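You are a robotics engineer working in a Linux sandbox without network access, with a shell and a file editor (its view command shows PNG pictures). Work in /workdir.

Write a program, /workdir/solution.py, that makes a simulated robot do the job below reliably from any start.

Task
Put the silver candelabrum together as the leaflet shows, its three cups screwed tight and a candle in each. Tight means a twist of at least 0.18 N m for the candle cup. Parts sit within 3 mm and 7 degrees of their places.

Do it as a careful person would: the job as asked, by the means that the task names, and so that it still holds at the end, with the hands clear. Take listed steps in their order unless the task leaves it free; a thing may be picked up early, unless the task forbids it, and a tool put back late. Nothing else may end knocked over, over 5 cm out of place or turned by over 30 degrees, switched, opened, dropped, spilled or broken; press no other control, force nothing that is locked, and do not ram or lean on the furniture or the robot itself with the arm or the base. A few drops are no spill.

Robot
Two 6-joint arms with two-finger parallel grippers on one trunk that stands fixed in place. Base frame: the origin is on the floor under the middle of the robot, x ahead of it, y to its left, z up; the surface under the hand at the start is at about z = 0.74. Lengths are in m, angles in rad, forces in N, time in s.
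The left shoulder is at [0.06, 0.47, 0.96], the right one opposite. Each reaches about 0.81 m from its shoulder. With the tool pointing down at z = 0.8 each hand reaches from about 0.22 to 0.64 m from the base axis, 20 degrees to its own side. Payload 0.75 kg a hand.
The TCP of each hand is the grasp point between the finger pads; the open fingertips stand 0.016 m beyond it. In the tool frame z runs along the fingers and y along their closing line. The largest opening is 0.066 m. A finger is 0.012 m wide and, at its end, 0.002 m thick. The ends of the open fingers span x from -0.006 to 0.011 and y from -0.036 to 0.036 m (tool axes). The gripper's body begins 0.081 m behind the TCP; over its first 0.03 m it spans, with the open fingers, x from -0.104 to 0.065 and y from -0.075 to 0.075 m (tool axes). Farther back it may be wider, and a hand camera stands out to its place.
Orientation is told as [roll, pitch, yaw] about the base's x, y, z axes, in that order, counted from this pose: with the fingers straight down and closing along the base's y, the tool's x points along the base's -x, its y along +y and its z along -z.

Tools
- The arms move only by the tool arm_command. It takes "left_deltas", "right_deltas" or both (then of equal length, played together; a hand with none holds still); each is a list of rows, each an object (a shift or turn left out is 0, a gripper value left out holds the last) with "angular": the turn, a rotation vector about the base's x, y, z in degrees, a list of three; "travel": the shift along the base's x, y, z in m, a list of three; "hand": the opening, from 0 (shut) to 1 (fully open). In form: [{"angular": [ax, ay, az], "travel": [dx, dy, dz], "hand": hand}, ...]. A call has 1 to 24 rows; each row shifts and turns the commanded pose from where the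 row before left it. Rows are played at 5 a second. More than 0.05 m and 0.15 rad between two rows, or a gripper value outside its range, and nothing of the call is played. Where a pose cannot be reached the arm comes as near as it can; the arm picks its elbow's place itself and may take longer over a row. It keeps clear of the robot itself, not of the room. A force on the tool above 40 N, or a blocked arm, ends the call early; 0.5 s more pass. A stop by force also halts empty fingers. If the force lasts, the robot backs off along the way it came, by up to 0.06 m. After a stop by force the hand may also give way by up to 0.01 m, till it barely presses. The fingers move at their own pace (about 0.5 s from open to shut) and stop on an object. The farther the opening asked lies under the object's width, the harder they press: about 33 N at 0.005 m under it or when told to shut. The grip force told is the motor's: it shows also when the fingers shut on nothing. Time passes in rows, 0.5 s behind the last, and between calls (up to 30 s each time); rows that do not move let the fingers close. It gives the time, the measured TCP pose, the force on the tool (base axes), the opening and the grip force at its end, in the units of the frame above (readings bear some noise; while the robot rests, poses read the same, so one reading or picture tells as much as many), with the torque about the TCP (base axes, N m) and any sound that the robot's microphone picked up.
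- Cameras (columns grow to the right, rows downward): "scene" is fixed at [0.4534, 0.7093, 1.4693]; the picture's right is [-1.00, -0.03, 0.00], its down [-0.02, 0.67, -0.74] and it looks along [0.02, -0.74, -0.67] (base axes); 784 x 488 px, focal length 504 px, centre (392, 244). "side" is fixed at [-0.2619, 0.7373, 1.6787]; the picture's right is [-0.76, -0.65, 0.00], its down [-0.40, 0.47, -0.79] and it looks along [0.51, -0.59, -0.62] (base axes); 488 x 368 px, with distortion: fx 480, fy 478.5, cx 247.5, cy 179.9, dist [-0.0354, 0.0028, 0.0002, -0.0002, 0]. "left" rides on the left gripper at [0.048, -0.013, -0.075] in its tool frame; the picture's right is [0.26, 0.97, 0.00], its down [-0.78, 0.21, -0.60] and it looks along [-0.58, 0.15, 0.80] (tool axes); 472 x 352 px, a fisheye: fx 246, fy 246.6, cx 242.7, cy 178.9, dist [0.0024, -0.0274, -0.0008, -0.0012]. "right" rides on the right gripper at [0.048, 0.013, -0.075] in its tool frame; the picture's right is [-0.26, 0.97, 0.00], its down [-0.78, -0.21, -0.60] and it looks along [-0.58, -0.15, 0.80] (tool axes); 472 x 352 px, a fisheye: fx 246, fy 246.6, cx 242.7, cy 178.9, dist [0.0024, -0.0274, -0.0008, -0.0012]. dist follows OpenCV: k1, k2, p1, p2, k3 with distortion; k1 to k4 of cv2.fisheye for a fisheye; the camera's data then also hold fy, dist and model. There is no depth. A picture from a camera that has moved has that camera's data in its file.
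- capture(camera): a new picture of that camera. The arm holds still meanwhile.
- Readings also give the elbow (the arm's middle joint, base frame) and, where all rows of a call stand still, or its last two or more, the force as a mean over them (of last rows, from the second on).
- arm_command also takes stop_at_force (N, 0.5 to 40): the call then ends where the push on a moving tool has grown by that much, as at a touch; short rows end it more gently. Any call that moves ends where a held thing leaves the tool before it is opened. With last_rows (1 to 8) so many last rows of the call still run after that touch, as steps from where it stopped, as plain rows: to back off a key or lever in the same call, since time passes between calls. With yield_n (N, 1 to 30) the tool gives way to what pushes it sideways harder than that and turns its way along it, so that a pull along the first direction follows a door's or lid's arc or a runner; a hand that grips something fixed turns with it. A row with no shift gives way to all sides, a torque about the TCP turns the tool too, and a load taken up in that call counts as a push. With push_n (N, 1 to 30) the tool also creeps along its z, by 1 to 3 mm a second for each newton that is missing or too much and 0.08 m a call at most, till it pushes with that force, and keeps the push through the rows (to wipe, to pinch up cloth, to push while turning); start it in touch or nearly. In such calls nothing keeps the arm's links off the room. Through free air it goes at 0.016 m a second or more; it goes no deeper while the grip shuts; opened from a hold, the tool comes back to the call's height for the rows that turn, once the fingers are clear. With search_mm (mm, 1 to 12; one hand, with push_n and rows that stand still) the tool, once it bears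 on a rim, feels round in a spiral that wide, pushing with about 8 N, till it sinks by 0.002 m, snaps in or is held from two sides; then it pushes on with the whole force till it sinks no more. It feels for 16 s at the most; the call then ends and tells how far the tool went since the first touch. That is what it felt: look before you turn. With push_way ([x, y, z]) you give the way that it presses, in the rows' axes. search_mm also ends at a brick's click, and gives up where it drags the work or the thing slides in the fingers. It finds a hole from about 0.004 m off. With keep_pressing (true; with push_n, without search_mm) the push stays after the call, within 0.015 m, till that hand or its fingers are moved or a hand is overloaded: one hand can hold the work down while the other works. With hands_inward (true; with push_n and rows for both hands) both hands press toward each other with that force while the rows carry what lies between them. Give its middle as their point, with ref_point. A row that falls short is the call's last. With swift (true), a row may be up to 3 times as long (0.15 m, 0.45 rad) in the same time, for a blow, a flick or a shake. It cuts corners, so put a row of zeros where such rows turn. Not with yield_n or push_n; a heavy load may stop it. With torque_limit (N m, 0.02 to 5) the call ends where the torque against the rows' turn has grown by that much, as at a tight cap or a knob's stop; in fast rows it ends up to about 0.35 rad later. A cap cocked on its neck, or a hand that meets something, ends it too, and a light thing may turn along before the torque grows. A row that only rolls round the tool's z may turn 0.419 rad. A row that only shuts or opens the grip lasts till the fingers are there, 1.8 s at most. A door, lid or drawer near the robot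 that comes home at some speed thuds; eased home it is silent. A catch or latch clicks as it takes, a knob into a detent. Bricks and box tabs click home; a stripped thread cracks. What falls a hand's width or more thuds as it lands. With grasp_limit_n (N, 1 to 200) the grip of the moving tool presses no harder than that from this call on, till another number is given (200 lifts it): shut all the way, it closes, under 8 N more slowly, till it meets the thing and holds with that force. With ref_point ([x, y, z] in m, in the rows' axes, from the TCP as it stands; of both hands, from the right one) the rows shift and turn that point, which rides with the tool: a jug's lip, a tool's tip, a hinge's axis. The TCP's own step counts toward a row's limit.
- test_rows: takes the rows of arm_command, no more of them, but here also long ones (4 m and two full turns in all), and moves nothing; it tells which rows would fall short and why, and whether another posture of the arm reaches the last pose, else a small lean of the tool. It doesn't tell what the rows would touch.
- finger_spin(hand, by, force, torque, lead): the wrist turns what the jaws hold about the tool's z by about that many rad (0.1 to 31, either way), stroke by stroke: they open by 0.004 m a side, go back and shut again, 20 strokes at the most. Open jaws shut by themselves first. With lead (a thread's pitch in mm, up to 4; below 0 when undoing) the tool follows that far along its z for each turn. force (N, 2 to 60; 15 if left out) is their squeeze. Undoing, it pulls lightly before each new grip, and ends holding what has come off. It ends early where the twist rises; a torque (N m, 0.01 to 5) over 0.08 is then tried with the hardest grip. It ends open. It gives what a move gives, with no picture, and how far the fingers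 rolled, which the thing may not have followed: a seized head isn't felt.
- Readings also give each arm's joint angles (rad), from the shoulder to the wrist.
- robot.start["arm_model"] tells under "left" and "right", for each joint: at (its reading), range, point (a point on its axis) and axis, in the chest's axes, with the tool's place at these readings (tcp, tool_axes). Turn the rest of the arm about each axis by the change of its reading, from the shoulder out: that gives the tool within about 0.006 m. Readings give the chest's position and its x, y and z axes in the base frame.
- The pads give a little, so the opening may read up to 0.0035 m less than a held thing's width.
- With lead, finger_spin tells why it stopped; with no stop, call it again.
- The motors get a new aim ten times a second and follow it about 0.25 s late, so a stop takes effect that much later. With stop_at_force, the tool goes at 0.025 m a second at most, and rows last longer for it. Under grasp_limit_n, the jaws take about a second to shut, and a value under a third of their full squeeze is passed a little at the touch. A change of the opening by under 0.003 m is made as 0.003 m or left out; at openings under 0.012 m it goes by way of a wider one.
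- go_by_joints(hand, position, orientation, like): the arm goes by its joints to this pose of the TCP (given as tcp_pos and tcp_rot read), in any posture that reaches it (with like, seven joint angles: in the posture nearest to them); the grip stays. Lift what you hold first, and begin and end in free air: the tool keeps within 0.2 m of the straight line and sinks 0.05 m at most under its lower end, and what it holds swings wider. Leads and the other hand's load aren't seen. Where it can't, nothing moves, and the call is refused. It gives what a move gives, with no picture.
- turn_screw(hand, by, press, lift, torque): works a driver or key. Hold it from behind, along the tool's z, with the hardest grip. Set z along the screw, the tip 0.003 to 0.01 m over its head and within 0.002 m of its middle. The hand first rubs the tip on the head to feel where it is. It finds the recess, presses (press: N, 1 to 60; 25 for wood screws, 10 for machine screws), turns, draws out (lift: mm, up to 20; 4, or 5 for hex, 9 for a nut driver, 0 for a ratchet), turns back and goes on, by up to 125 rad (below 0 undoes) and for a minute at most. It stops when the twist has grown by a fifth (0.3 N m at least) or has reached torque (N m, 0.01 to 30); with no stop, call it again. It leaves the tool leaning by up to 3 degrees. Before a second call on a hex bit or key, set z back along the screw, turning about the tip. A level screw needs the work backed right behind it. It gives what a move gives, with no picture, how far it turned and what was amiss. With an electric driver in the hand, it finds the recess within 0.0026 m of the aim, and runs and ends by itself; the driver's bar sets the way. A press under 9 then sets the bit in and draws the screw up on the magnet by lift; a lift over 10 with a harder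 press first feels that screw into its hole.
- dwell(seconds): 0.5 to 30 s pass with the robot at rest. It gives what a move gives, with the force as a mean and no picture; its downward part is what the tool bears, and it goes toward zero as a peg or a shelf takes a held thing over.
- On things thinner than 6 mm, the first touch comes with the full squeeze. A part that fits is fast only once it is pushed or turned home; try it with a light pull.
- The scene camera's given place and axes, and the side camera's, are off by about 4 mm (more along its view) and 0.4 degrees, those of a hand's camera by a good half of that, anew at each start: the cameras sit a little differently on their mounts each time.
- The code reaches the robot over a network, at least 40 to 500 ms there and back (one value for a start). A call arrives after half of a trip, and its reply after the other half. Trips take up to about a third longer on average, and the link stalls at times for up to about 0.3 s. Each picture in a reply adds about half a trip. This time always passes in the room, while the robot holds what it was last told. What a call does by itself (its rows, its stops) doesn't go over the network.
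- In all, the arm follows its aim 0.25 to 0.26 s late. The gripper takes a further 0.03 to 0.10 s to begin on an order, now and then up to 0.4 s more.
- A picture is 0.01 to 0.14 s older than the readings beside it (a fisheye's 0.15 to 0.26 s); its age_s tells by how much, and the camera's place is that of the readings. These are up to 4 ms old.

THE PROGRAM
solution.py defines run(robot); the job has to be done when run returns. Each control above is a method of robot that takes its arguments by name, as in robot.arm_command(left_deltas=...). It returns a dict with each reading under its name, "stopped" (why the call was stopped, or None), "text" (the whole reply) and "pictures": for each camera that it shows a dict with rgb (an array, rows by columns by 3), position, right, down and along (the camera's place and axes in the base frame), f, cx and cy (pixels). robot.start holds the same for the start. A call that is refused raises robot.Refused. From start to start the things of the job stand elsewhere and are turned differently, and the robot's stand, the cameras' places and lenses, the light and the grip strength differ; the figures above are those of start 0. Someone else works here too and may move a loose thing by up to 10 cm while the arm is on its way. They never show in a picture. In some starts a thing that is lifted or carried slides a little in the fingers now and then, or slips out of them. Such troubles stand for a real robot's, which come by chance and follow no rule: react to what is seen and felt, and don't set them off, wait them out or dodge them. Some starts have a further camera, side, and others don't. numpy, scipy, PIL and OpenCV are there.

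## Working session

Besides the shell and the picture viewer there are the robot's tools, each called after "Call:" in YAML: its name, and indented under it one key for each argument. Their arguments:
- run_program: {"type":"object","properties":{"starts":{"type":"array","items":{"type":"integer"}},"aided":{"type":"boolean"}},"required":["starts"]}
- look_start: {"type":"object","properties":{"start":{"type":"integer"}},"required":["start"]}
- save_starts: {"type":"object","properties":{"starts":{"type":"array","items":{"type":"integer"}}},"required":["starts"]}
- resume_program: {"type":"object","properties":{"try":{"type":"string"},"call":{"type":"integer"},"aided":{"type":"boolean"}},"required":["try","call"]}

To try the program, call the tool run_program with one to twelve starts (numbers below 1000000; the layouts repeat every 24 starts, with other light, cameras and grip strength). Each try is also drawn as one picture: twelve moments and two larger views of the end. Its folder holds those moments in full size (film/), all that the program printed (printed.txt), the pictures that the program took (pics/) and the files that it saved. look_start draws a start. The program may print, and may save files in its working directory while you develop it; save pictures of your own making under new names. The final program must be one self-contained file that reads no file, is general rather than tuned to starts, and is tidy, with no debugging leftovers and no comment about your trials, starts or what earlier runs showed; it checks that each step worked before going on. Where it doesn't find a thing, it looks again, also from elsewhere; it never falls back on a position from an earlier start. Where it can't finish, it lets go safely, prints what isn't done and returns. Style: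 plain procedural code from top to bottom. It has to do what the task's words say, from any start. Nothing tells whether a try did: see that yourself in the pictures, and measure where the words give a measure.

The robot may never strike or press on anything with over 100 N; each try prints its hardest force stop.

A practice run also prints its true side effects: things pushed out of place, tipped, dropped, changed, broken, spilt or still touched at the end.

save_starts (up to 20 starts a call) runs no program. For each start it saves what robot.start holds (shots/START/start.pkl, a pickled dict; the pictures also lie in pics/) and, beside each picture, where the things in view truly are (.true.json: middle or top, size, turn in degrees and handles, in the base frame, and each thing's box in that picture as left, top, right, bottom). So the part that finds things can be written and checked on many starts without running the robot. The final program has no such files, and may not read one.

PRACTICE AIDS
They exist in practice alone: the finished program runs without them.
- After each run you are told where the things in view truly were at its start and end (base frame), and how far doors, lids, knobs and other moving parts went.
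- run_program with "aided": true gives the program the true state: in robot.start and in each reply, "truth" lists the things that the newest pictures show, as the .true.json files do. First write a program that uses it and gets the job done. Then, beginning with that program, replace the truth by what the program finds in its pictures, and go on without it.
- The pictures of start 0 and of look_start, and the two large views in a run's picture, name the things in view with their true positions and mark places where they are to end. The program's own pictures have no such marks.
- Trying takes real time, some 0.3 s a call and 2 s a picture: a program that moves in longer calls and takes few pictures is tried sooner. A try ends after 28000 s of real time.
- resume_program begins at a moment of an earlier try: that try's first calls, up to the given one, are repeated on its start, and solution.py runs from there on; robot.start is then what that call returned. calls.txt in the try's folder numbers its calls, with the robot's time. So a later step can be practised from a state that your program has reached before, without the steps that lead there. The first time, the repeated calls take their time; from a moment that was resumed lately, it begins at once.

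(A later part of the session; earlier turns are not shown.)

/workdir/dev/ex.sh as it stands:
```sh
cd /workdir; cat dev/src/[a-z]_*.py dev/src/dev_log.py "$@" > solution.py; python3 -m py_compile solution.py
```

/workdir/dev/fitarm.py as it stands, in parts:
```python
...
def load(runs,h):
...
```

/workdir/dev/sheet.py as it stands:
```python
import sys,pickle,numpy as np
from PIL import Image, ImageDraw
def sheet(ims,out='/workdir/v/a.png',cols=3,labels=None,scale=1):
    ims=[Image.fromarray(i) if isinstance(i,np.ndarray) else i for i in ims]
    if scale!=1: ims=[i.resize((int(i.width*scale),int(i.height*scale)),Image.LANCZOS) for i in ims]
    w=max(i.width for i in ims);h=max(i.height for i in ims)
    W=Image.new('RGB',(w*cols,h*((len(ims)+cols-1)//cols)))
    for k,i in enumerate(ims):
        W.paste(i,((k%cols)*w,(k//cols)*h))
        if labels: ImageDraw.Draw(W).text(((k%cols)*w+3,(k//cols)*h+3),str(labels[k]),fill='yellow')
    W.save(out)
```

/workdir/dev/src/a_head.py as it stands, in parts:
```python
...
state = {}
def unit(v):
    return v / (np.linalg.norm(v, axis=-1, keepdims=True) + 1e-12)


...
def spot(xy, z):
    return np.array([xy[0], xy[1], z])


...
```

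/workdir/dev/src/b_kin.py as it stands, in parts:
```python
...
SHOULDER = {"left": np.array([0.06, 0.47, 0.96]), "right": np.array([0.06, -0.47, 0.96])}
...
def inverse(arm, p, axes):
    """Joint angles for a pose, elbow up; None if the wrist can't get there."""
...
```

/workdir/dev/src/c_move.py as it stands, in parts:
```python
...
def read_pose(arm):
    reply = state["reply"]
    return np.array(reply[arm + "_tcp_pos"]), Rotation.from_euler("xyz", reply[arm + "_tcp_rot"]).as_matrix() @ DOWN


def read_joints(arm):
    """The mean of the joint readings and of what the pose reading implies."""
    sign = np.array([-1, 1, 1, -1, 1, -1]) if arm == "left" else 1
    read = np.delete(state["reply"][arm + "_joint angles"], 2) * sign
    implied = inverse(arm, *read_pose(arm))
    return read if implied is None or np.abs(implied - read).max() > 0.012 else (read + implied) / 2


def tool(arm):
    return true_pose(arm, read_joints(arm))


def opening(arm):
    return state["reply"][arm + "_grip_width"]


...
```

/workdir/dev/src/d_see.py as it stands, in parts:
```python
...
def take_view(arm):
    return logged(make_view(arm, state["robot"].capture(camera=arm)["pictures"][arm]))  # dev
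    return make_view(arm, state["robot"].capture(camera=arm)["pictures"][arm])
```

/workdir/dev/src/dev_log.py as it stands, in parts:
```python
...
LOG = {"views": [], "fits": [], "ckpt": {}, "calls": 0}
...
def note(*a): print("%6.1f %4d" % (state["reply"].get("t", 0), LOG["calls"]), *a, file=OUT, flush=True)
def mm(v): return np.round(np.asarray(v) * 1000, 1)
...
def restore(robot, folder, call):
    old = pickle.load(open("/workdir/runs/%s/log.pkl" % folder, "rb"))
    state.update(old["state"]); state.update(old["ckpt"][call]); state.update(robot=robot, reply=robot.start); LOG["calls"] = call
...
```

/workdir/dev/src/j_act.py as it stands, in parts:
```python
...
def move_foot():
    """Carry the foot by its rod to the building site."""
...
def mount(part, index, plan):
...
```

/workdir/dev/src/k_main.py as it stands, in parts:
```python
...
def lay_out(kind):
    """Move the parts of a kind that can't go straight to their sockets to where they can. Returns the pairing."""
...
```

```bash
cd /workdir; cat dev/src/h_room.py dev/src/g_find.py dev/src/f_survey.py
```

```text
# ---------------------------------------------------------------- room to move

VOXEL = 0.006
HEIGHTS = np.arange(50) * VOXEL
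LEAFLET_SLOPE = 2.0
RACK_HEIGHT = 0.024
NO_POSTS = np.zeros((0, 5))


def box(xs, ys, zs, step=0.016):
    """Points on the faces of a box."""
    grid = np.stack(np.meshgrid(*(np.linspace(a, b, int((b - a) / step) + 2) for a, b in (xs, ys, zs))), -1).reshape(-1, 3)
    return grid[((grid == grid.min(0)) | (grid == grid.max(0))).any(1)]


BODY = np.concatenate([box((0.03, 0.063), (-0.033, 0.033), (-0.1, -0.063)), box((-0.03, 0.03), (-0.074, 0.074), (-0.11, -0.08)),
                       box((-0.104, -0.03), (-0.028, 0.028), (-0.14, -0.082)),
                       box((-0.036, 0.036), (-0.036, 0.036), (-0.24, -0.11), 0.025)])
FINGER = np.concatenate([np.linspace(FINGER_TIP[:4], FINGER_TIP[4:8], 8).reshape(-1, 3),
                         np.linspace(KNUCKLE[:4], KNUCKLE[8:], 4).reshape(-1, 3)])


def posts(part):
    """Upright cylinders that enclose a part, as rows of x, y, radius, bottom and top."""
    kind, p, axes = part["kind"], part["p"], part["axes"]
    if kind == "foot":
        return np.array([[*p[:2], r, p[2], p[2] + h] for r, h in ((0.0623, 0.008), (0.045, 0.026), (0.003, height(kind)))])
    if kind == "branch":
        half = [(x, 0, z, 0.005) for x, z in TUBE] + [(SPAN, 0, 0.006, 0.011), (SPAN, 0, 0.021, 0.004)]
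        balls = np.r_[half, half * np.array([-1, 1, 1, 1]), [(0, 0, 0, 0.0115)]]
    elif abs(axes[2, 2]) > 0.98:
        return np.array([[*p[:2], radius(kind), *sorted([p[2], p[2] + axes[2, 2] * height(kind)])]])
    else:
        balls = np.array([(0, 0, z, radius(kind)) for z in np.linspace(0.2, 0.8, 4) * height(kind)])
    centres, r = p + balls[:, :3] @ axes.T, balls[:, 3]
    return np.c_[centres[:, :2], r, centres[:, 2] - r, centres[:, 2] + r]


def all_posts(parts):
    return np.concatenate([NO_POSTS] + [posts(part) for part in parts])


def map_room(views, parts):
    """Distances to everything that is no part of the job, and on the mat to its edge and to what stands on it."""
    filled, seen = fuse(views, not_mat, VOXEL, HEIGHTS + 0.002, 0.45)
    cells = CORNER[:2] + VOXEL * np.stack(np.indices(filled.shape[:2]), -1)
    labels, _ = ndimage.label(ndimage.binary_opening((filled[..., 0] < 0.3) & seen[..., 0], iterations=2))
    mat = np.argwhere(labels == np.bincount(labels[labels > 0]).argmax())
    on_mat = cv2.fillConvexPoly(np.zeros(labels.shape, np.uint8), cv2.convexHull(mat[:, ::-1].astype(np.int32)), 1) > 0
    standing = (filled > 0.8) & (np.cumsum(filled, 2) > 0.78 * np.arange(1, len(HEIGHTS) + 1))
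    tops = np.where(standing, HEIGHTS, -1.0).max(2)
    for x, y, r, _, _ in all_posts(parts):
        tops[np.linalg.norm(cells - [x, y], axis=2) < r + 0.009] = -1
    tops = ndimage.grey_opening(tops, 2)
    labels, _ = ndimage.label(tops > 0.01)
    for label, (xs, ys) in enumerate(ndimage.find_objects(labels), 1):
        depth, length, thing = VOXEL * (xs.stop - xs.start), VOXEL * (ys.stop - ys.start), labels == label
        if CORNER[0] + VOXEL * xs.start > 0.58 and length > 0.25:
            tops[thing] = np.minimum(tops, 0.02 + LEAFLET_SLOPE * VOXEL * np.cumsum(thing, 0))[thing]
        elif 0.12 < length < 0.21 and depth < 0.075:
            tops[thing] = np.minimum(tops[thing], RACK_HEIGHT)
    tops[~on_mat & (cells[..., 0] < 0.4)] = 0.006
    tops[cells[..., 0] < 0.18] = 0.096
    solid_cells = HEIGHTS <= tops[..., None] + 1e-6
    state["room"] = (ndimage.distance_transform_edt(~solid_cells) - ndimage.distance_transform_edt(solid_cells)) * VOXEL - 0.003
    state["floor"] = ndimage.distance_transform_edt(on_mat & (tops < 0)) * VOXEL
    state["tops"] = tops  # dev


def floor_room(spots):
    return ndimage.map_coordinates(state["floor"], (np.atleast_2d(spots)[:, :2] - CORNER[:2]).T / VOXEL, order=1)


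def from_fixed(points):
    inside = ndimage.map_coordinates(state["room"], (points - CORNER).T / VOXEL, order=1, mode="nearest")
    return inside + np.maximum(points[:, 2] - TABLE - HEIGHTS[-1], 0)


def from_posts(points, obstacles, limit=0.04):
    """From each point to the nearest post, below zero inside it."""
    low, high = points.min(0) - limit, points.max(0) + limit
    reach = obstacles[:, 2:3]
    near = ((obstacles[:, :2] + reach > low[:2]) & (obstacles[:, :2] - reach < high[:2])).all(1) & (obstacles[:, 4] > low[2])
    x, y, r, bottom, top = obstacles[near].T[..., None]
    beside = np.hypot(points[:, 0] - x, points[:, 1] - y) - r
    above = np.maximum(points[:, 2] - top, bottom - points[:, 2])
    apart = np.hypot(np.maximum(beside, 0), np.maximum(above, 0)) + np.minimum(np.maximum(beside, above), 0)
    return apart.min(0, initial=limit)


def in_tool(held):
    """A sample of a held part's points; the heavy foot is taken to hang lower."""
    kind = held["kind"]
    points = surface(kind)[::len(surface(kind)) // (200 if kind in ("foot", "branch") else 70)]
    return held["p"] + (points - UP * 0.015 * (kind == "foot")) @ held["axes"].T


def clearance(arm, postures, width, obstacles, held=None):
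    """The least room that an arm, and what it holds, has in these postures.

    The map overstates fixed things, so a finger inside its outskirts counts as cramped, not as blocked.
    """
    finger = FINGER + [0, width / 2, 0]
    points = np.concatenate([BODY, finger, finger * [1, -1, 1]] + ([in_tool(held)] if held else []))
    body = np.arange(len(points)) < len(BODY)
    least = 0.04
    for q in postures:
        p, axes = true_pose(arm, q)
        placed = p + points @ axes.T
        fixed, heights = from_fixed(placed), placed[:, 2] - TABLE
        fixed = np.where(body, np.minimum(fixed, heights - 0.005), np.minimum(np.maximum(fixed, 0.005 + fixed / 6), 10 * heights))
        forearm = np.linspace(*links(arm, q)[:2], 12)
        least = min(least, fixed.min(), (from_posts(placed, obstacles) - 0.005 * body).min(),
                    np.minimum(from_fixed(forearm), from_posts(forearm, obstacles, 0.08)).min() - 0.04)
    return float(least)


def raised(arm, q, rise):
    """Joint readings with the tool higher: straight up if the arm can, else by tipping it at the shoulder."""
    p, axes = true_pose(arm, q)
    higher = joints_for(arm, p + UP * rise, axes, 0.03)
    if higher is not None and np.abs(higher - q).max() < 0.9:
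        return higher
    return q - np.array([0, rise / max(gap(p, SHOULDER[arm]), 0.25), 0, 0, 0, 0])


def route(arm, start, goal, width, obstacles, held=None):
    """Corners of a joint path that rises as little as it must to keep clear of things; None if there is no such path."""
    @functools.cache
    def room(a, b):
        a, b = np.array(a), np.array(b)
        count = int(np.abs((b - a) * [30, 30, 20, 8, 12, 8]).max()) + 2
        return clearance(arm, np.linspace(a, b, count), width, obstacles, held)

    start, goal = tuple(start), tuple(goal)
    needed = [min(room(q, q) - 0.003, 0.012) for q in (start, goal)]
    rises = sorted(itertools.product((0, 0.03, 0.06, 0.1, 0.15, 0.2, 0.26), repeat=2), key=lambda r: r[0] + r[1] + max(r))
    for margin in (0.02, 0.008):
        for up, down in rises:
            a, b = (tuple(raised(arm, np.array(q), rise)) if rise else q for q, rise in ((start, up), (goal, down)))
            if room(start, a) >= needed[0] and room(b, goal) >= needed[1] and room(a, a) >= margin <= room(b, b) and room(a, b) >= margin:
                return [np.array(q) for q in dict.fromkeys((start, a, b, goal))]
    return None

# ---------------------------------------------------------------- finding things

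CORNER = np.array([0.12, -0.72, TABLE])
EXTENT = np.array([0.74, 1.44])
CELL = 0.002
LEVELS = np.arange(0.002, 0.052, 0.003)
# The tilts of its axis, in degrees, at which each part can come to rest.
RESTS = {"foot": (0,), "collar": (0, 90), "stem": (0, 100, 180), "knop": (0, 90), "branch": (90, 35, 70, 110, 145),
         "riser": (0, 90), "pan": (0, 180), "cup": (0, 86, 180), "nozzle": (0, 68, 180), "candle": (0, 90)}
GILT = ("knop", "nozzle")


def not_mat(view):
    return ~bare_mat(view)


def wax(view):
    return tints(view)[..., 0] > 0.6


def fuse(views, shows, step, levels, reach):
    """For each cell of a grid over the table, the share of the views that show a certain colour there."""
    shape = (*np.round(EXTENT / step).astype(int), len(levels))
    votes, weights = np.zeros(shape, np.float32), np.zeros(shape, np.float32)
    for view in views:
        low, high = (np.clip(np.round((view["origin"] - CORNER + d)[:2] / step).astype(int), 0, shape[:2]) for d in (-reach, reach))
        xs, ys = (CORNER[k] + step * np.arange(low[k], high[k]) for k in (0, 1))
        cells = np.stack(np.meshgrid(xs, ys, TABLE + levels, indexing="ij"), -1).astype(np.float32)
        single = dict(view, origin=view["origin"].astype(np.float32), axes=view["axes"].astype(np.float32))
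        marks = sample(np.dstack([shows(view) * view["clear"], view["clear"]]), project(single, cells))
        rays = single["origin"] - cells
        weight = np.maximum(rays[..., 2], 0) / (rays ** 2).sum(-1) ** 1.5
        votes[low[0]:high[0], low[1]:high[1]] += weight * marks[..., 0]
        weights[low[0]:high[0], low[1]:high[1]] += weight * marks[..., 1]
    return votes / (weights + 1e-6), weights > 0


@functools.cache
def surface(kind):
    """Points all over a part, in its own axes."""
    if kind == "branch":
        line = np.insert(TUBE, 1, 0, axis=1)
        line = np.concatenate([np.linspace(a, b, 6) for a, b in zip(line, line[1:])])
        ball = TUBE_RADIUS * unit(np.array([c for c in itertools.product((-1, 0, 1), repeat=3) if any(c)]))
        half = np.concatenate([(line[:, None] + ball).reshape(-1, 3), surface("seat") + [SPAN, 0, 0]])
        return np.concatenate([surface("hub"), half, half * [-1, 1, 1]])
    corners = section(kind)
    rings = np.concatenate([np.linspace(a, b, int(np.linalg.norm(b - a) / 0.001) + 2) for a, b in zip(corners, corners[1:])])
    angles = [np.linspace(0, 2 * np.pi, int(r * 5000) + 4) for r, _ in rings]
    return np.concatenate([np.stack([r * np.cos(a), r * np.sin(a), z + 0 * a], 1) for (r, z), a in zip(rings, angles)])


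def resting(kind, xy, heading, tilt):
    """The pose of a part that rests on the table with its axis tilted toward a heading."""
    axes = rot_z(heading) @ rot_y(tilt) @ (rot_z(np.pi / 2) if kind == "branch" else np.eye(3))
    return spot(xy, TABLE - (surface(kind) @ axes[2]).min()), axes


def stencil(kind, heading, tilt):
    """Cells of the fused grid that lie on a resting part's upper side, and cells just beside it."""
    p, axes = resting(kind, (0, 0), heading, tilt)
    points = p + surface(kind) @ axes.T
    if tilt == 0 and kind in ("stem", "candle"):
        points = points[points[:, 2] > TABLE + 0.044]
    half = int(np.abs(points[:, :2]).max() / CELL) + 6
    heights = np.full((2 * half + 1,) * 2, -1.0)
    np.maximum.at(heights, tuple(np.round(points[:, :2] / CELL).astype(int).T + half), points[:, 2] - TABLE)
    outside, nearest = ndimage.distance_transform_edt(heights < 0, return_indices=True)
    levels = np.abs(ndimage.grey_dilation(heights, 3)[tuple(nearest)][..., None] - 0.001 - LEVELS).argmin(2)
    groups = []
    for mask in (ndimage.binary_erosion(ndimage.binary_fill_holes(heights >= 0)), (outside > 1.1) & (outside < 3.1)):
        cells = np.c_[np.argwhere(mask) - half, levels[mask]]
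        groups.append(cells[np.random.default_rng(0).permutation(len(cells))[:90]])
    return groups


def proposals(filled, kind, tilt, count):
    """The poses at which a resting part's stencil matches the fused grid best."""
    border = 70
    padded = np.pad(filled, ((border, border), (border, border), (0, 0)))
    cells = np.argwhere(ndimage.maximum_filter(filled.max(2) > 0.75, 3 if tilt % 180 == 0 else 9))
    cells = cells[(np.abs(CORNER[:2] + CELL * cells - [0.5, 0]) < [0.31, 0.66]).all(1)]
    cells = cells if tilt % 180 == 0 else cells[(cells % 2 == 0).all(1)]
    strides = np.array(padded.strides) // padded.itemsize
    bases = (cells + border) @ strides[:2]
    headings = np.radians([0] if tilt % 180 == 0 else np.arange(0, 360, 4 if kind == "branch" else 15))
    scores = []
    for heading in headings:
        on, off = (padded.ravel()[bases[:, None] + group @ strides].mean(1) for group in stencil(kind, heading, np.radians(tilt)))
        scores.append(on - off)
    best, heading = np.max(scores, 0), headings[np.argmax(scores, 0)]
    found = []
    while len(found) < count and best.max() > 0.2:
        k = best.argmax()
        found.append((best[k], resting(kind, CORNER[:2] + CELL * cells[k], heading[k], np.radians(tilt))))
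        best[np.linalg.norm(cells - cells[k], axis=1) * CELL < 0.014] = 0
    return found


def best_views(views, p, count=4):
    """The nearest views that show a point clear of the fingers."""
    seeing = [v for v in views if sample(v["clear"], project(v, p + 0.012 * np.r_[np.eye(3), -np.eye(3)])).min() > 0.99]
    return sorted(seeing, key=lambda v: np.linalg.norm(v["origin"] - p))[:count]


def colour_fits(views, part):
    points = part["p"] + surface(part["kind"])[::37] @ part["axes"].T
    points = points[points[:, 2] > np.median(points[:, 2])]
    red, _, blue = np.median(np.concatenate([sample(tints(v), project(v, points)) for v in views]), axis=0)
    if part["kind"] == "candle":
        return red > 0.5
    return red < 0.5 and (blue < -0.02 if part["kind"] in GILT else blue > -0.06)


def upright(part):
    return part["axes"][2, 2] > 0.98 and part["kind"] != "branch"


def middle(part):
    kind = part["kind"]
    return part["p"] + part["axes"][:, 2] * (0 if kind == "branch" else 0.015 if kind == "foot" else height(kind) / 2)


def refit(views, part, slack=0.004):
    """Fit a part that rests on the table. Returns it with the share of its outline that the views confirm."""
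    kind, centre = part["kind"], middle(part) - part["p"]
    if abs(part["axes"][2, 2]) > 0.98 and kind != "branch":
        freedom = loose([0.003, 0.003, 0.0005])
    elif kind == "branch":
        freedom = loose([0.003, 0.003, 0.002], [0.1, 0.03, 0.03], part["axes"])
    else:
        across = unit(np.cross(UP, part["axes"][:, 2]))
        freedom = loose([0.003, 0.003, 0.0007], [0, 0.06, 0.15], np.c_[np.cross(across, UP), across, UP], centre)
    (p, axes), share, count = fit(views, kind, (part["p"], part["axes"]), freedom, slack,
                                  kind in ("stem", "candle") or not upright(part))
    return dict(part, p=p, axes=axes, share=share if count > 15 else 0.0)


def overlap(a, b):
    """Whether two finds are so close that they have to be the same thing."""
    return gap(middle(a), middle(b)) < 0.6 * sum(radius("hub" if p["kind"] == "branch" else p["kind"]) for p in (a, b))


def find_parts(views, wanted):
    """The best matches on the table for so many parts of each kind; unusual rests are tried only for missing ones."""
    grids = {shows: fuse(views, shows, CELL, LEVELS, 0.33)[0] for shows in (not_mat, wax)}
    finds, chosen = [], []
    for stage in range(5):
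        for kind, count in wanted.items():
            sure = sum(p["kind"] == kind and p["share"] > 0.48 for p in chosen)
            for tilt in RESTS[kind][stage:stage + 1] if sure < count else ():
                tries = 4 if kind in ("foot", "branch") else 12 + 2 * count
                for match, (p, axes) in proposals(grids[wax if kind == "candle" else not_mat], kind, tilt, tries):
                    part = {"kind": kind, "p": p, "axes": axes}
                    near = best_views(views, middle(part), 6 if kind == "branch" else 4)
                    if len(near) > 1:
                        part = refit(near, refit(near, part, 0.005), 0.003)
                        part["merit"] = part["share"] + 0.5 * match - 0.3 * (not colour_fits(near, part))
                        finds.append(part)
        chosen = []
        for part in sorted(finds, key=lambda p: -p["merit"]):
            room = sum(p["kind"] == part["kind"] for p in chosen) < wanted[part["kind"]]
            if room and part["share"] > 0.33 and part["merit"] > 0.62 and not any(overlap(part, p) for p in chosen):
                chosen.append(part)
    return chosen

# ---------------------------------------------------------------- survey and calibration

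# Poses of the left hand, mirrored for the right: x, y, z, then azimuth, lean and roll in degrees.
SURVEY = [(0.36, 0.22, 1.04, -80, 40, -120), (0.28, 0.48, 1.00, -20, 40, -120), (0.58, 0.44, 0.97, -50, 40, -120),
          (0.58, 0.24, 1.04, -80, 30, -120), (0.52, 0.20, 1.00, -50, 30, -120), (0.50, 0.04, 0.97, -90, 30, -120),
          (0.48, 0.14, 0.97, 70, 0, 0), (0.36, 0.04, 0.97, 40, 40, 120), (0.50, 0.20, 1.04, 60, 40, 120),
          (0.52, 0.16, 0.97, -80, 0, 0), (0.26, 0.02, 0.97, -20, 0, 0), (0.58, 0.44, 1.00, -60, 0, 0),
          (0.58, 0.50, 1.04, -100, 0, 0), (0.36, 0.52, 0.97, -110, 0, 0), (0.28, 0.52, 1.04, -90, 0, 0),
          (0.24, 0.34, 1.04, -30, 10, 0)]
SIDE = {"left": 1, "right": -1}


def parking(arm):
    return joints_for(arm, SHOULDER[arm] + [0.2, 0.06 * SIDE[arm], 0.1], DOWN)


def survey_joints(arm, pose):
    x, y, z, azimuth, lean, spin = pose
    side = SIDE[arm]
    return joints_for(arm, np.array([x, side * y, z]), attitude(*np.radians([side * azimuth, lean, side * spin])), 0.2)


def survey(arm, offset):
    """Pictures of the table from all survey poses, each changed by an offset."""
    views = []
    for pose in SURVEY:
        q = survey_joints(arm, pose + offset)
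        if q is not None:
            follow(arm, joint_line(arm, read_joints(arm), q), rest=2)
            views.append(take_view(arm))
    follow(arm, joint_line(arm, read_joints(arm), parking(arm)))
    return views


def plane(centre, half, step, z):
    """A level grid of points: rows run along x, columns along y."""
    xs, ys = (c + np.arange(-round(h / step), round(h / step) + 1) * step for c, h in zip(centre, half))
    return np.stack(np.meshgrid(xs, ys, [z], indexing="ij"), -1)[:, :, 0].astype(np.float32)


def learn_mat(arm, views):
    """The mat's colour in this arm's camera."""
    ground = plane((0.45, 0.0), (0.15, 0.5), 0.01, TABLE).reshape(-1, 3)
    colours = []
    for view in views:
        pixels = project(view, ground[np.linalg.norm(ground - view["origin"], axis=1) < 0.45])
        colours.append(sample(view["rgb"], pixels)[sample(view["clear"], pixels) > 0.99])
    colours = np.log(np.concatenate(colours) + 4)
    state["mat"][arm] = np.median(colours - colours[:, 1:2], axis=0) + np.median(colours[:, 1])


def tints(view):
    """Per pixel, compared with the mat: how much redder, brighter and bluer it is."""
    if "tints" not in view:
        logs = np.log(cv2.GaussianBlur(view["rgb"], (0, 0), 0.7) + 4) - state["mat"][view["arm"]].astype(np.float32)
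        view["tints"] = logs - logs[..., 1:2] * np.float32([1, 0, 1])
    return view["tints"]


def bare_mat(view):
    red, bright, blue = np.moveaxis(tints(view), -1, 0)
    return (red < 0.11) & (np.abs(blue) < 0.14) & (bright > -0.8) & (bright < 0.6)


def grain(view, ground):
    """The mat's mottle as seen from straight above, and where it shows."""
    pixels = project(view, ground)
    mask = cv2.erode(cv2.medianBlur(bare_mat(view).astype(np.uint8), 5), np.ones((7, 7), np.uint8)) * view["clear"]
    drop = view["origin"][2] - TABLE
    shown = (sample(mask, pixels) > 0.99) & (np.linalg.norm(ground - view["origin"], axis=2) < 1.6 * drop)
    shown = shown.astype(np.float32)
    level = sample(np.log(view["rgb"].sum(2) + 10), pixels) * shown
    fine, coarse = (cv2.GaussianBlur(level, (0, 0), s) / (cv2.GaussianBlur(shown, (0, 0), s) + 1e-4) for s in (0.9, 3.5))
    shown = cv2.erode(shown, np.ones((5, 5), np.uint8))
    detail = (fine - coarse) * shown
    return np.tanh(detail / (2.5 * np.median(np.abs(detail[shown > 0])) + 1e-6)) if shown.any() else shown, shown


def best_shift(patch, around):
    scores = cv2.matchTemplate(around, patch, cv2.TM_CCORR)
    _, top, _, (j, i) = cv2.minMaxLoc(scores)
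    if not (0 < i < len(scores) - 1 and 0 < j < len(scores) - 1):
        return None, 0.0
    under = around[i:i + len(patch), j:j + len(patch)]
    likeness = top / (np.sqrt((patch ** 2).sum() * (under ** 2).sum()) + 1e-9)
    lines = scores[i - 1:i + 2, j], scores[i, j - 1:j + 2]
    fine = np.array([0.5 * (a - c) / (a - 2 * b + c - 1e-9) for a, b, c in lines])
    return np.array([i, j]) + fine - len(scores) // 2, likeness


def mat_matches(views, half, search, step=0.0015):
    """Rays of two views that meet the same bit of mat."""
    ground = plane((0.48, 0.0), (0.33, 0.7), step, TABLE)
    grains = [grain(view, ground) for view in views]
    half, search = round(half / step), round(search / step)
    wide = half + search
    matches = []
    for i, j in itertools.product(*(range(wide, size - wide, round(1.4 * half)) for size in ground.shape[:2])):
        inner, outer = (np.s_[i - n:i + n + 1, j - n:j + n + 1] for n in (half, wide))
        seen = [k for k, (_, shown) in enumerate(grains) if shown[inner].mean() > 0.5]
        seen.sort(key=lambda k: np.linalg.norm(views[k]["origin"] - ground[i, j]))
        for a, b in itertools.combinations(seen[:6], 2):
            shift, likeness = best_shift(grains[a][0][inner], grains[b][0][outer])
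            if likeness > 0.25:
                ends = zip((a, b), (ground[i, j], ground[i, j] + spot(shift * step, 0)))
                matches.append(((a, b), [(p - views[k]["origin"]) @ views[k]["axes"] for k, p in ends], likeness))
    return tuple(np.array(column) for column in zip(*matches))


def calibrate(views):
    """Find each arm's errors from the mat's mottle, which every view has to show in the same place."""
    spread = np.tile(np.r_[[0.012] * 3, [0.04] * 3, 0.007, 0.007, [0.006] * 3, [0.004] * 3, [0.002] * 3], 2)

    def cameras(x):
        errors = dict(zip(ARMS, (x * spread).reshape(2, -1)))
        return [np.array(c) for c in zip(*(true_camera(v["arm"], v["q"], errors[v["arm"]]) for v in views))]

    def misses(x, pairs, rays):
        origins, axes = (c[pairs] for c in cameras(x))
        rays = np.einsum("npij,npj->npi", axes, rays)
        hits = origins[..., :2] + rays[..., :2] * (TABLE - origins[..., 2:]) / rays[..., 2:]
        return hits[:, 0] - hits[:, 1]

    x = np.zeros(len(spread))
    for half, search, noise in ((0.04, 0.045, 0.003), (0.036, 0.02, 0.002), (0.03, 0.007, 0.0012), (0.03, 0.004, 0.001)):
        pairs, rays, likeness = mat_matches(views, half, search)
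        for tolerance in np.geomspace(search, noise, 6):
            now = misses(x, pairs, rays)
            slopes = np.array([misses(x + 1e-3 * e, pairs, rays) - now for e in np.eye(len(x))]).reshape(len(x), -1) / 1e-3
            weights = np.repeat(likeness ** 2 / (noise * (1 + (now ** 2).sum(1) / tolerance ** 2)) ** 2, 2)
            x -= np.linalg.solve(slopes * weights @ slopes.T + np.eye(len(x)), slopes * weights @ now.ravel() + x)
        state["error"] = dict(zip(ARMS, (x * spread).reshape(2, -1)))
        for view, origin, axes in zip(views, *cameras(x)):
            view["origin"], view["axes"] = origin, axes
        note("calibrate", len(pairs), mm(np.percentile(np.linalg.norm(now, axis=1), [25, 50, 75])), np.median(likeness).round(2))  # dev
    return float(np.median(np.linalg.norm(now, axis=1)))
```

```bash
cd /workdir; cat >> dev/lib.py <<'EOF'
def show_views(L,a,b,cols=3,scale=1):
    ids=[i for i,v in enumerate(L['views']) if a<=v['call']<=b]
    sheet([gam(log_view(L,i)['rgb']) for i in ids],labels=[L['views'][i]['call'] for i in ids],cols=cols,scale=scale)
EOF
python3 - <<'EOF'
exec(open('/workdir/dev/lib.py').read())
L=load_log('020_start13')
show_views(L,186,225)
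EOF
sed -n 187,224p runs/020_start13/calls.txt | cut -c1-200
```

```text
187 335.1 s arm_command
188 336.7 s arm_command
189 336.9 s capture
190 338.1 s arm_command
191 339.5 s arm_command
192 340.9 s arm_command
193 342.3 s arm_command
194 343.9 s arm_command
195 349.4 s arm_command
196 354.8 s arm_command
197 359.1 s arm_command
198 359.2 s capture
199 365.0 s arm_command
200 370.4 s arm_command
201 374.1 s arm_command
202 374.2 s capture
203 379.9 s arm_command
204 385.3 s arm_command
205 390.4 s arm_command
206 391.8 s arm_command
207 393.2 s arm_command
208 394.0 s arm_command
209 394.8 s arm_command
210 395.6 s arm_command
211 396.4 s arm_command
212 398.8 s arm_command
213 400.5 s arm_command
214 402.1 s arm_command
215 403.1 s arm_command
216 405.3 s arm_command
217 407.9 s arm_command
218 413.3 s arm_command
219 417.7 s arm_command
220 417.8 s capture
221 422.0 s arm_command
222 422.1 s capture
223 428.4 s arm_command
224 432.8 s arm_command
```

View /workdir/v/a.png

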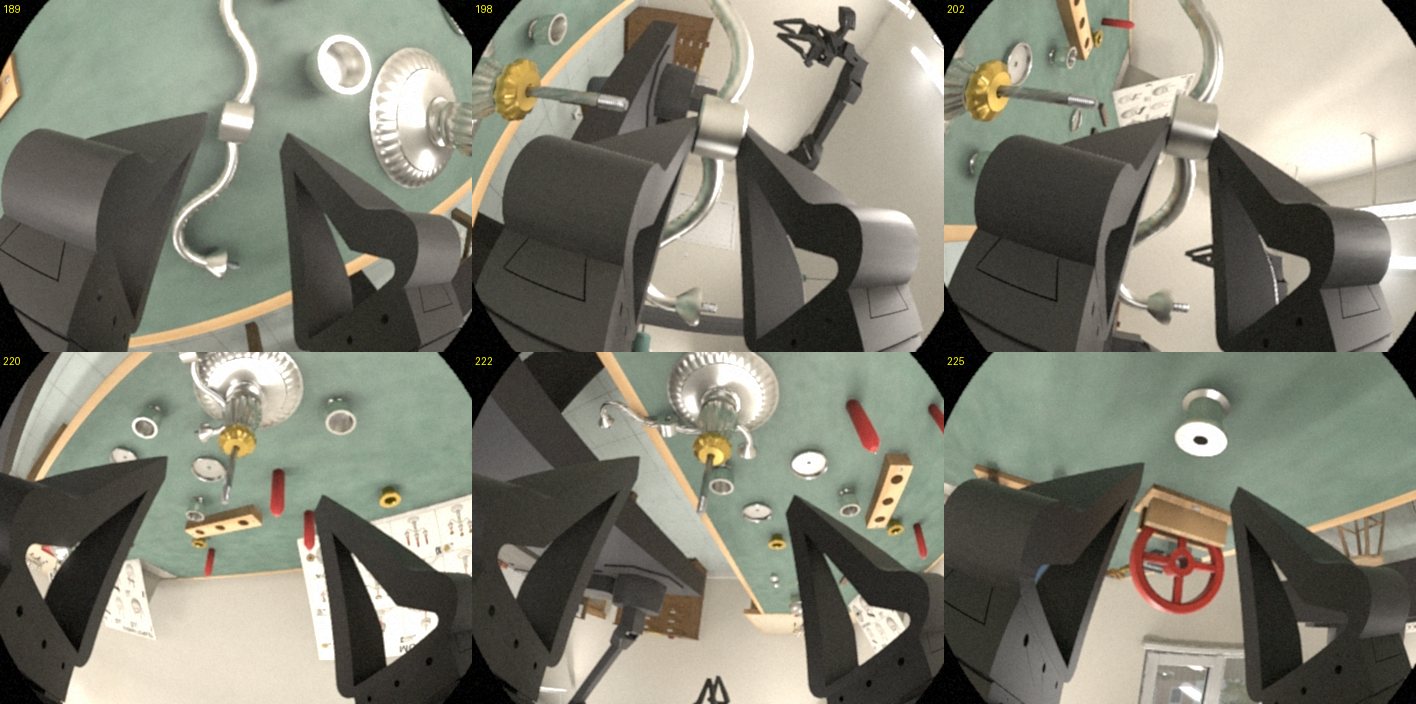

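```bash
cd /workdir; cat > dev/film.py <<'EOF'
plain_command = command
def command(arm, rows, **options):
    ok = True
    for k in range(0, len(rows), 24):
        ok = plain_command(arm, rows[k:k + 24], **options)
        if state.get("filming"):
            reply = state["reply"]
            note("      film", len(rows), np.round(read_joints(arm), 2), mm(tool(arm)[0]), opening(arm), reply[arm + "_contact_force"], reply.get("sound", ""))
            take_view(arm)
            if state["filming"] > 1: LOG.setdefault("scene", []).append((LOG["calls"], cv2.imencode(".png", state["robot"].capture(camera="scene")["pictures"]["scene"]["rgb"])[1]))
        if not ok: break
    return ok
EOF
cat > dev/e20.py <<'EOF'
def main(robot):
    restore(robot, "020_start13", 186)
    plain_put = put_on
    def filmed(*a):
        state["filming"] = 2
        return plain_put(*a)
    globals()["put_on"] = filmed
    mount(*lay_out("branch")[0])
EOF
bash dev/ex.sh dev/film.py dev/e20.py
```

```text
(no output)
```

Call:
resume_program:
  try: "020_start13"
  call: 186

```text
start 13: the program ran to its end; ended at 426 s after 73 calls; force stops 0; side effects: none; picture: runs/021_start13/film.png
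truly, at the start (base frame, m): candelabrum foot middle [0.368, -0.098, 0.822], turned 94.0 degrees; reel collar middle [0.306, 0.209, 0.748], turned -35.0 degrees; fluted stem middle [0.627, 0.128, 0.764], turned -30.0 degrees; gilt knop middle [0.513, 0.345, 0.749], turned -151.0 degrees; silver branch middle [0.423, 0.055, 0.753], turned 143.0 degrees; plain riser middle [0.432, 0.388, 0.753], turned -97.0 degrees; drip pan middle [0.494, -0.492, 0.745], turned -137.0 degrees; gilt nozzle middle [0.621, 0.03, 0.751], turned 103.0 degrees; red candle middle [0.516, -0.131, 0.779], turned -109.0 degrees; drip pan middle [0.459, -0.223, 0.745], turned -145.0 degrees; gilt nozzle middle [0.395, -0.44, 0.751], turned 130.0 degrees; red candle middle [0.639, -0.124, 0.779], turned 21.0 degrees; drip pan middle [0.367, -0.334, 0.745], turned -150.0 degrees; gilt nozzle middle [0.649, -0.4, 0.751], turned 89.0 degrees; red candle middle [0.718, -0.417, 0.779], turned 18.0 degrees; candle cup middle [0.336, -0.221, 0.758], turned -94.0 degrees
truly, at the end (base frame, m): candelabrum foot middle [0.368, -0.098, 0.822], turned 94.0 degrees; reel collar middle [0.367, -0.098, 0.774], turned 73.0 degrees; fluted stem middle [0.367, -0.098, 0.806], turned -94.0 degrees; gilt knop middle [0.368, -0.099, 0.839], turned -109.0 degrees; silver branch middle [0.479, -0.096, 0.753], turned 120.0 degrees; plain riser middle [0.432, 0.388, 0.753], turned -97.0 degrees; drip pan middle [0.494, -0.492, 0.745], turned -137.0 degrees; gilt nozzle middle [0.621, 0.03, 0.751], turned 103.0 degrees; red candle middle [0.516, -0.131, 0.779], turned -109.0 degrees; drip pan middle [0.458, -0.23, 0.745], turned -142.0 degrees; gilt nozzle middle [0.395, -0.44, 0.751], turned 130.0 degrees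; red candle middle [0.639, -0.124, 0.779], turned 21.0 degrees; drip pan middle [0.367, -0.334, 0.745], turned -150.0 degrees; gilt nozzle middle [0.649, -0.4, 0.751], turned 89.0 degrees; red candle middle [0.718, -0.417, 0.779], turned 18.0 degrees; candle cup middle [0.336, -0.221, 0.758], turned -94.0 degrees
```

```bash
cd /workdir; cat runs/021_start13/out.txt | cut -c1-200; python3 - <<'EOF'
exec(open('/workdir/dev/lib.py').read())
L=load_log('021_start13')
ids=[i for i,v in enumerate(L['views']) if v['call']>=200][:16]
sheet([gam(log_view(L,i)['rgb']) for i in ids],labels=[L['views'][i]['call'] for i in ids],cols=4,scale=.8)
EOF
```

```text
 329.6  186 CKPT cpu 1
 329.6  186 take branch [419.   57.3 754.3] left ('faces', -90, 20, 90) 1.2
 336.7  189    there [ 0.3  0.2 -1.9] 0.31
 341.7  193    down [ 0.5 -0.2  0.2]
 343.1  194    gripped 0.018 27.9
 374.8  203    hold [-0.5  0.3 -0.5] 0.2 0.27
 374.8  203    sight [-0.2  1. ] rod [0.2 0.6 0.1] 0.4
 380.5  204       film 71 [-1.08  0.69  1.63  0.95  0.94 -1.52] [403.9 110.4 802.5] 0.018 [-1.7, 2.3, 1.7] 
 386.1  207       film 71 [-0.92  0.74  1.54 -0.6   1.03 -1.95] [256.6  52.  764.8] 0.018 [-6.4, 7.0, 1.7] 
 391.6  210       film 71 [-0.78  0.79  1.46 -2.02  1.08 -2.35] [365.9 -74.9 938.3] 0.018 [-7.2, 7.0, 1.6] 
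 393.2  213       film 4 [-0.78  0.81  1.46 -2.05  1.09 -2.32] [368.6 -74.  929.7] 0.018 [-0.2, -0.7, 1.4] 
 395.2  216       film 6 [-0.78  0.84  1.46 -2.05  1.1  -2.3 ] [367.9 -73.3 914.4] 0.018 [-7.1, 6.6, 2.0] 
 396.3  219       film 1 [-0.78  0.84  1.46 -2.05  1.1  -2.3 ] [366.6 -74.5 913.7] 0.018 [7.6, -7.2, -8.4] 
 397.3  222       film 1 [-0.78  0.84  1.46 -2.03  1.09 -2.3 ] [366.  -73.7 913. ] 0.018 [3.1, -4.1, -7.1] 
 398.4  225       film 1 [-0.78  0.84  1.46 -2.04  1.09 -2.29] [368.1 -73.4 914.2] 0.018 [0.6, 0.2, -1.5] 
 399.4  228       film 1 [-0.78  0.83  1.46 -2.04  1.09 -2.3 ] [367.  -74.  914.6] 0.018 [-0.5, 0.8, -2.4] 
 400.6  231       film 1 [-0.78  0.83  1.46 -2.03  1.09 -2.3 ] [367.9 -73.3 913.3] 0.018 [-3.5, 2.6, -2.6] 
 400.6  233    down [ 0.3  0.2 -3.7]
 402.6  234       film 6 [-0.78  0.86  1.45 -2.04  1.1  -2.28] [365.9 -74.  904.4] 0.018 [-5.0, 4.8, 2.3] 
 402.6  236    feel 0.0 [-1.8 -0.4 -8.5]
 404.4  237       film 5 [-0.78  0.89  1.44 -2.04  1.11 -2.25] [365.2 -73.6 888. ] 0.018 [-6.6, 6.9, 2.3] 
 404.4  239    slid 30.6 31.9 [-0.9  0.4]
 405.9  240       film 2 [-0.78  0.89  1.44 -2.05  1.11 -2.25] [365.3 -73.7 888.4] 0.0331 [-5.3, 5.1, 2.0] 
 408.3  243       film 8 [-0.71  0.85  1.55 -2.01  1.19 -2.2 ] [373.1 -35.7 891.8] 0.0331 [7.4, -7.8, -7.1] 
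 410.5  246       film 7 [-0.71  0.68  1.57 -1.96  1.13 -2.34] [374.6 -35.2 963.4] 0.0331 [3.0, -2.3, -6.9] 
 416.2  249       film 43 [-0.98  0.52  1.26 -0.66  1.12 -1.19] [273.2 -43.3 963.4] 0.0659 [0.6, -0.3, -5.2] 
 420.8  252       film 43 [-1.15  0.52  1.24  0.14  0.94 -0.42] [318.3 -46.1 948.2] 0.0659 [1.2, -2.1, 3.7] 
 425.4  256       film 18 [-0.83  1.02  0.39 -0.47  1.59  1.23] [399.7 -36.6 934. ] 0.0659 [9.0, -8.7, 1.9] 
 425.4  259    heading [-30.  -31.9] 0.11
 425.4  259    NOT SEEN
 425.4  259 END 4 set() cpu 3
```

View /workdir/v/a.png

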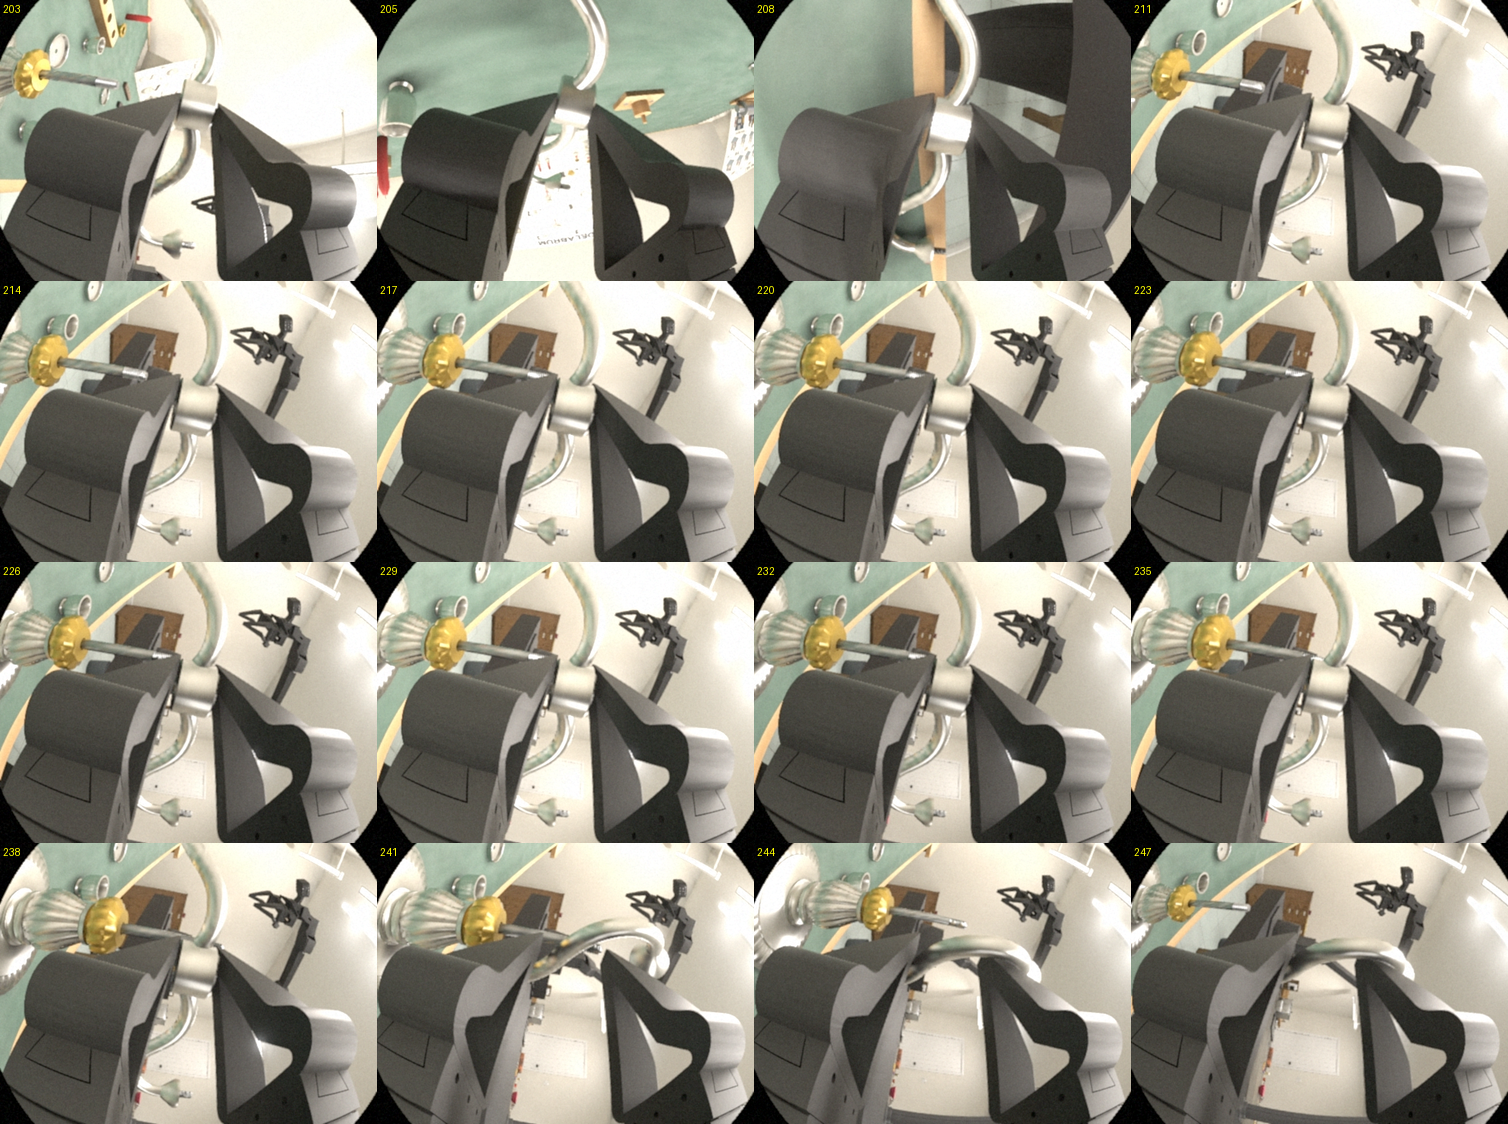

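```bash
cd /workdir; grep -v "^  File\|^    \S\|^    ~\|^      " runs/020_start2/out.txt | cut -c1-260 | sed -n 5,36p; cat runs/020_start2/calls.txt | sed -n 100,125p; ls shots | wc -l; python3 - <<'EOF'
import json,glob,numpy as np
for s in range(24):
    T={}
    for f in glob.glob(f'/workdir/shots/{s}/pics/*.true.json'):
        d=json.load(open(f)); d=d['things'] if isinstance(d,dict) and 'things' in d else d
        for t in d:
            if 'foot' in t['name']: T[0]=t
    c=np.array(T[0]['centre'] if 'centre' in T[0] else T[0]['middle'])
    print(s,c[:2], min(np.hypot(c[0]-.06,c[1]-y) for y in (.47,-.47)).round(3))
EOF
```

```text
 131.1   76 found [('cup', [527.9, -148.1], 1.0, 0.82), ('nozzle', [407.9, 40.1], 1.0, 0.79), ('nozzle', [331.9, -351.0], 1.0, 0.81), ('cup', [585.5, -215.5], 1.0, 0.81), ('riser', [458.7, -189.8], 1.0, 0.79), ('cup', [484.3, -382.7], 1.0, 0.76), ('knop', [658
 131.1   76 site [360. -80. 740.] 315.0 right
 131.1   76 CKPT cpu 45
 131.1   76 take pan [ 354.2 -131.4  740.3] right ('full', 0) 0.4
 166.1   78    there [-0.6 -0.3 -0.4] 0.58
 171.6   82    down [ 0.   0.3 -0.4]
 172.8   83    gripped 0.0521 32.7
 174.4   84 set down pan [ 490. -280.  740.]
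 177.7   86    hold [0.4 0.2 0.1] -0.6 0.57
 183.6   91    down [-0.1 -0.4 -1. ]
 187.8   94 CKPT cpu 45
 187.8   94 take foot [549.   -0.1 740. ] right ('full', 45) 1.2
 192.7   96    there [-0.4  0.5 -0.2] 0.47
 199.3  101    down [-0.3 -0.6  0.4]
 200.5  102    gripped 0.005 33.2
 202.9  103 right 9 {} stopped in row 9 (right hand): the arm was blocked; the commanded pose is now the measured one []
 202.9  103 MISHAP Traceback (most recent call last):
RuntimeError: stopped in row 9 (right hand): the arm was blocked; the commanded pose is now the measured one

 206.0  106 set down foot [548.5   0.4 739.8]
 207.4  107 right 5 {} stopped in row 5 (right hand): the force on the tool passed its limit at 40 N (the readings are from after the stop); the commanded pose is now the measured one []
 207.4  107 MISHAP Traceback (most recent call last):
RuntimeError: stopped in row 5 (right hand): the force on the tool passed its limit at 40 N (the readings are from after the stop); the commanded pose is now the measured one

 210.5  110 set down foot [548.5   0.4 739.8]
 212.2  111 right 5 {} stopped in row 4 (right hand): the force on the tool passed its limit at 40 N (the readings are from after the stop); the commanded pose is now the measured one []
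 212.2  111 MISHAP Traceback (most recent call last):
RuntimeError: stopped in row 4 (right hand): the force on the tool passed its limit at 40 N (the readings are from after the stop); the commanded pose is now the measured one

 215.4  114 set down foot [548.5   0.4 739.8]
 217.1  115 right 5 {} stopped in row 4 (right hand): the force on the tool passed its limit at 40 N (the readings are from after the stop); the commanded pose is now the measured one []
 217.1  115 MISHAP Traceback (most recent call last):
100 198.4 s arm_command
101 199.3 s arm_command
102 200.5 s arm_command
103 202.9 s arm_command
104 203.7 s go_by_joints
105 204.5 s go_by_joints
106 206.0 s arm_command
107 207.4 s arm_command
108 208.2 s go_by_joints
109 209.1 s go_by_joints
110 210.5 s arm_command
111 212.2 s arm_command
112 213.0 s go_by_joints
113 213.8 s go_by_joints
114 215.4 s arm_command
115 217.1 s arm_command
116 217.9 s go_by_joints
117 218.7 s go_by_joints
118 220.2 s arm_command
119 221.6 s arm_command
120 222.4 s go_by_joints
121 223.3 s go_by_joints
122 224.7 s arm_command
123 226.2 s arm_command
124 227.1 s go_by_joints
125 227.9 s go_by_joints
24
0 [ 0.458 -0.026] 0.596
1 [0.502 0.232] 0.502
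2 [0.551 0.002] 0.678
3 [0.442 0.041] 0.574
4 [0.504 0.018] 0.634
5 [0.493 0.052] 0.602
6 [0.446 0.085] 0.545
7 [0.406 0.159] 0.465
8 [ 0.523 -0.034] 0.636
9 [ 0.335 -0.169] 0.408
10 [0.488 0.083] 0.577
11 [ 0.386 -0.041] 0.539
12 [0.562 0.117] 0.614
13 [ 0.368 -0.098] 0.483
14 [0.537 0.074] 0.62
15 [ 0.453 -0.035] 0.586
16 [ 0.45  -0.038] 0.582
17 [ 0.403 -0.215] 0.427
18 [0.493 0.007] 0.634
19 [0.515 0.038] 0.627
20 [0.456 0.029] 0.593
21 [0.581 0.081] 0.65
22 [0.426 0.196] 0.457
23 [ 0.516 -0.001] 0.654
```

```bash
cd /workdir; cat > dev/e21.py <<'EOF'
def rep(tag, arm="right"):
    r = state["reply"]; q = read_joints(arm); qa = inverse(arm, *state["aim"][arm])
    note(tag, "tool", mm(tool(arm)[0]), "lag", mm(state["aim"][arm][0] - read_pose(arm)[0]), "q", q.round(2), "dq", None if qa is None else (qa - q).round(3), "F", r[arm + "_contact_force"], r[arm + "_ft_torque"], opening(arm), r["stopped"])
def step(tag, rows, arm="right"):
    try: command(arm, rows)
    except RuntimeError as e:
        rep(tag + " STOP"); note(state["reply"]["text"][:900]); return False
    rep(tag); return True
def main(robot):
    restore(robot, "020_start2", 94)
    arm = "right"
    def stop_rise(*a, **k): raise KeyError
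    plain = rise_to
    globals()["rise_to"] = stop_rise
    try: move_foot()
    except KeyError: pass
    globals()["rise_to"] = plain
    rep("gripped")
    for k in range(9):
        if not step("up%d" % k, [{"travel": [0, 0, 0.004]}] * 2 + [{}] * 2): break
    take_view(arm)
    inward = unit(spot(SHOULDER[arm] - tool(arm)[0], 0))
    for k in range(6):
        if not step("in%d" % k, [{"travel": (0.006 * inward).tolist()}] * 3 + [{}] * 2): break
    take_view(arm)
EOF
bash dev/ex.sh dev/e21.py
```

```text
(no output)
```

Call:
resume_program:
  try: "020_start2"
  call: 94

```text
start 2: the program ran to its end; ended at 216 s after 22 calls; force stops 1, the hardest at 40 N; side effects: cand foot is still touched; picture: runs/022_start2/film.png
truly, at the start (base frame, m): candelabrum foot middle [0.551, 0.002, 0.822], turned -67.0 degrees; reel collar middle [0.316, 0.016, 0.748], turned -160.0 degrees; fluted stem middle [0.348, 0.206, 0.764], turned 148.0 degrees; gilt knop middle [0.661, 0.122, 0.749], turned -152.0 degrees; silver branch middle [0.487, 0.28, 0.754], turned 107.0 degrees; plain riser middle [0.461, -0.188, 0.753], turned -177.0 degrees; drip pan middle [0.385, -0.51, 0.745], turned -38.0 degrees; gilt nozzle middle [0.41, 0.042, 0.751], turned -35.0 degrees; red candle middle [0.691, -0.403, 0.779], turned -111.0 degrees; drip pan middle [0.477, -0.472, 0.745], turned 143.0 degrees; gilt nozzle middle [0.703, -0.301, 0.751], turned 70.0 degrees; red candle middle [0.405, -0.396, 0.779], turned 91.0 degrees; drip pan middle [0.356, -0.13, 0.745], turned 163.0 degrees; gilt nozzle middle [0.334, -0.349, 0.751], turned 159.0 degrees; red candle middle [0.38, -0.261, 0.779], turned -71.0 degrees; candle cup middle [0.53, -0.146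, 0.758], turned 168.0 degrees
truly, at the end (base frame, m): candelabrum foot middle [0.539, -0.013, 0.823], turned -67.0 degrees; reel collar middle [0.316, 0.016, 0.748], turned -160.0 degrees; fluted stem middle [0.348, 0.206, 0.764], turned 148.0 degrees; gilt knop middle [0.661, 0.122, 0.749], turned -152.0 degrees; silver branch middle [0.487, 0.28, 0.754], turned 107.0 degrees; plain riser middle [0.461, -0.188, 0.753], turned -177.0 degrees; drip pan middle [0.385, -0.51, 0.745], turned -38.0 degrees; gilt nozzle middle [0.41, 0.042, 0.751], turned -35.0 degrees; red candle middle [0.691, -0.403, 0.779], turned -111.0 degrees; drip pan middle [0.477, -0.472, 0.745], turned 143.0 degrees; gilt nozzle middle [0.703, -0.301, 0.751], turned 70.0 degrees; red candle middle [0.405, -0.396, 0.779], turned 91.0 degrees; drip pan middle [0.494, -0.278, 0.745], turned -152.0 degrees; gilt nozzle middle [0.334, -0.349, 0.751], turned 159.0 degrees; red candle middle [0.38, -0.261, 0.779], turned -71.0 degrees; candle cup middle [0.53, -0.146, 0.758], turned 168.0 degrees
```

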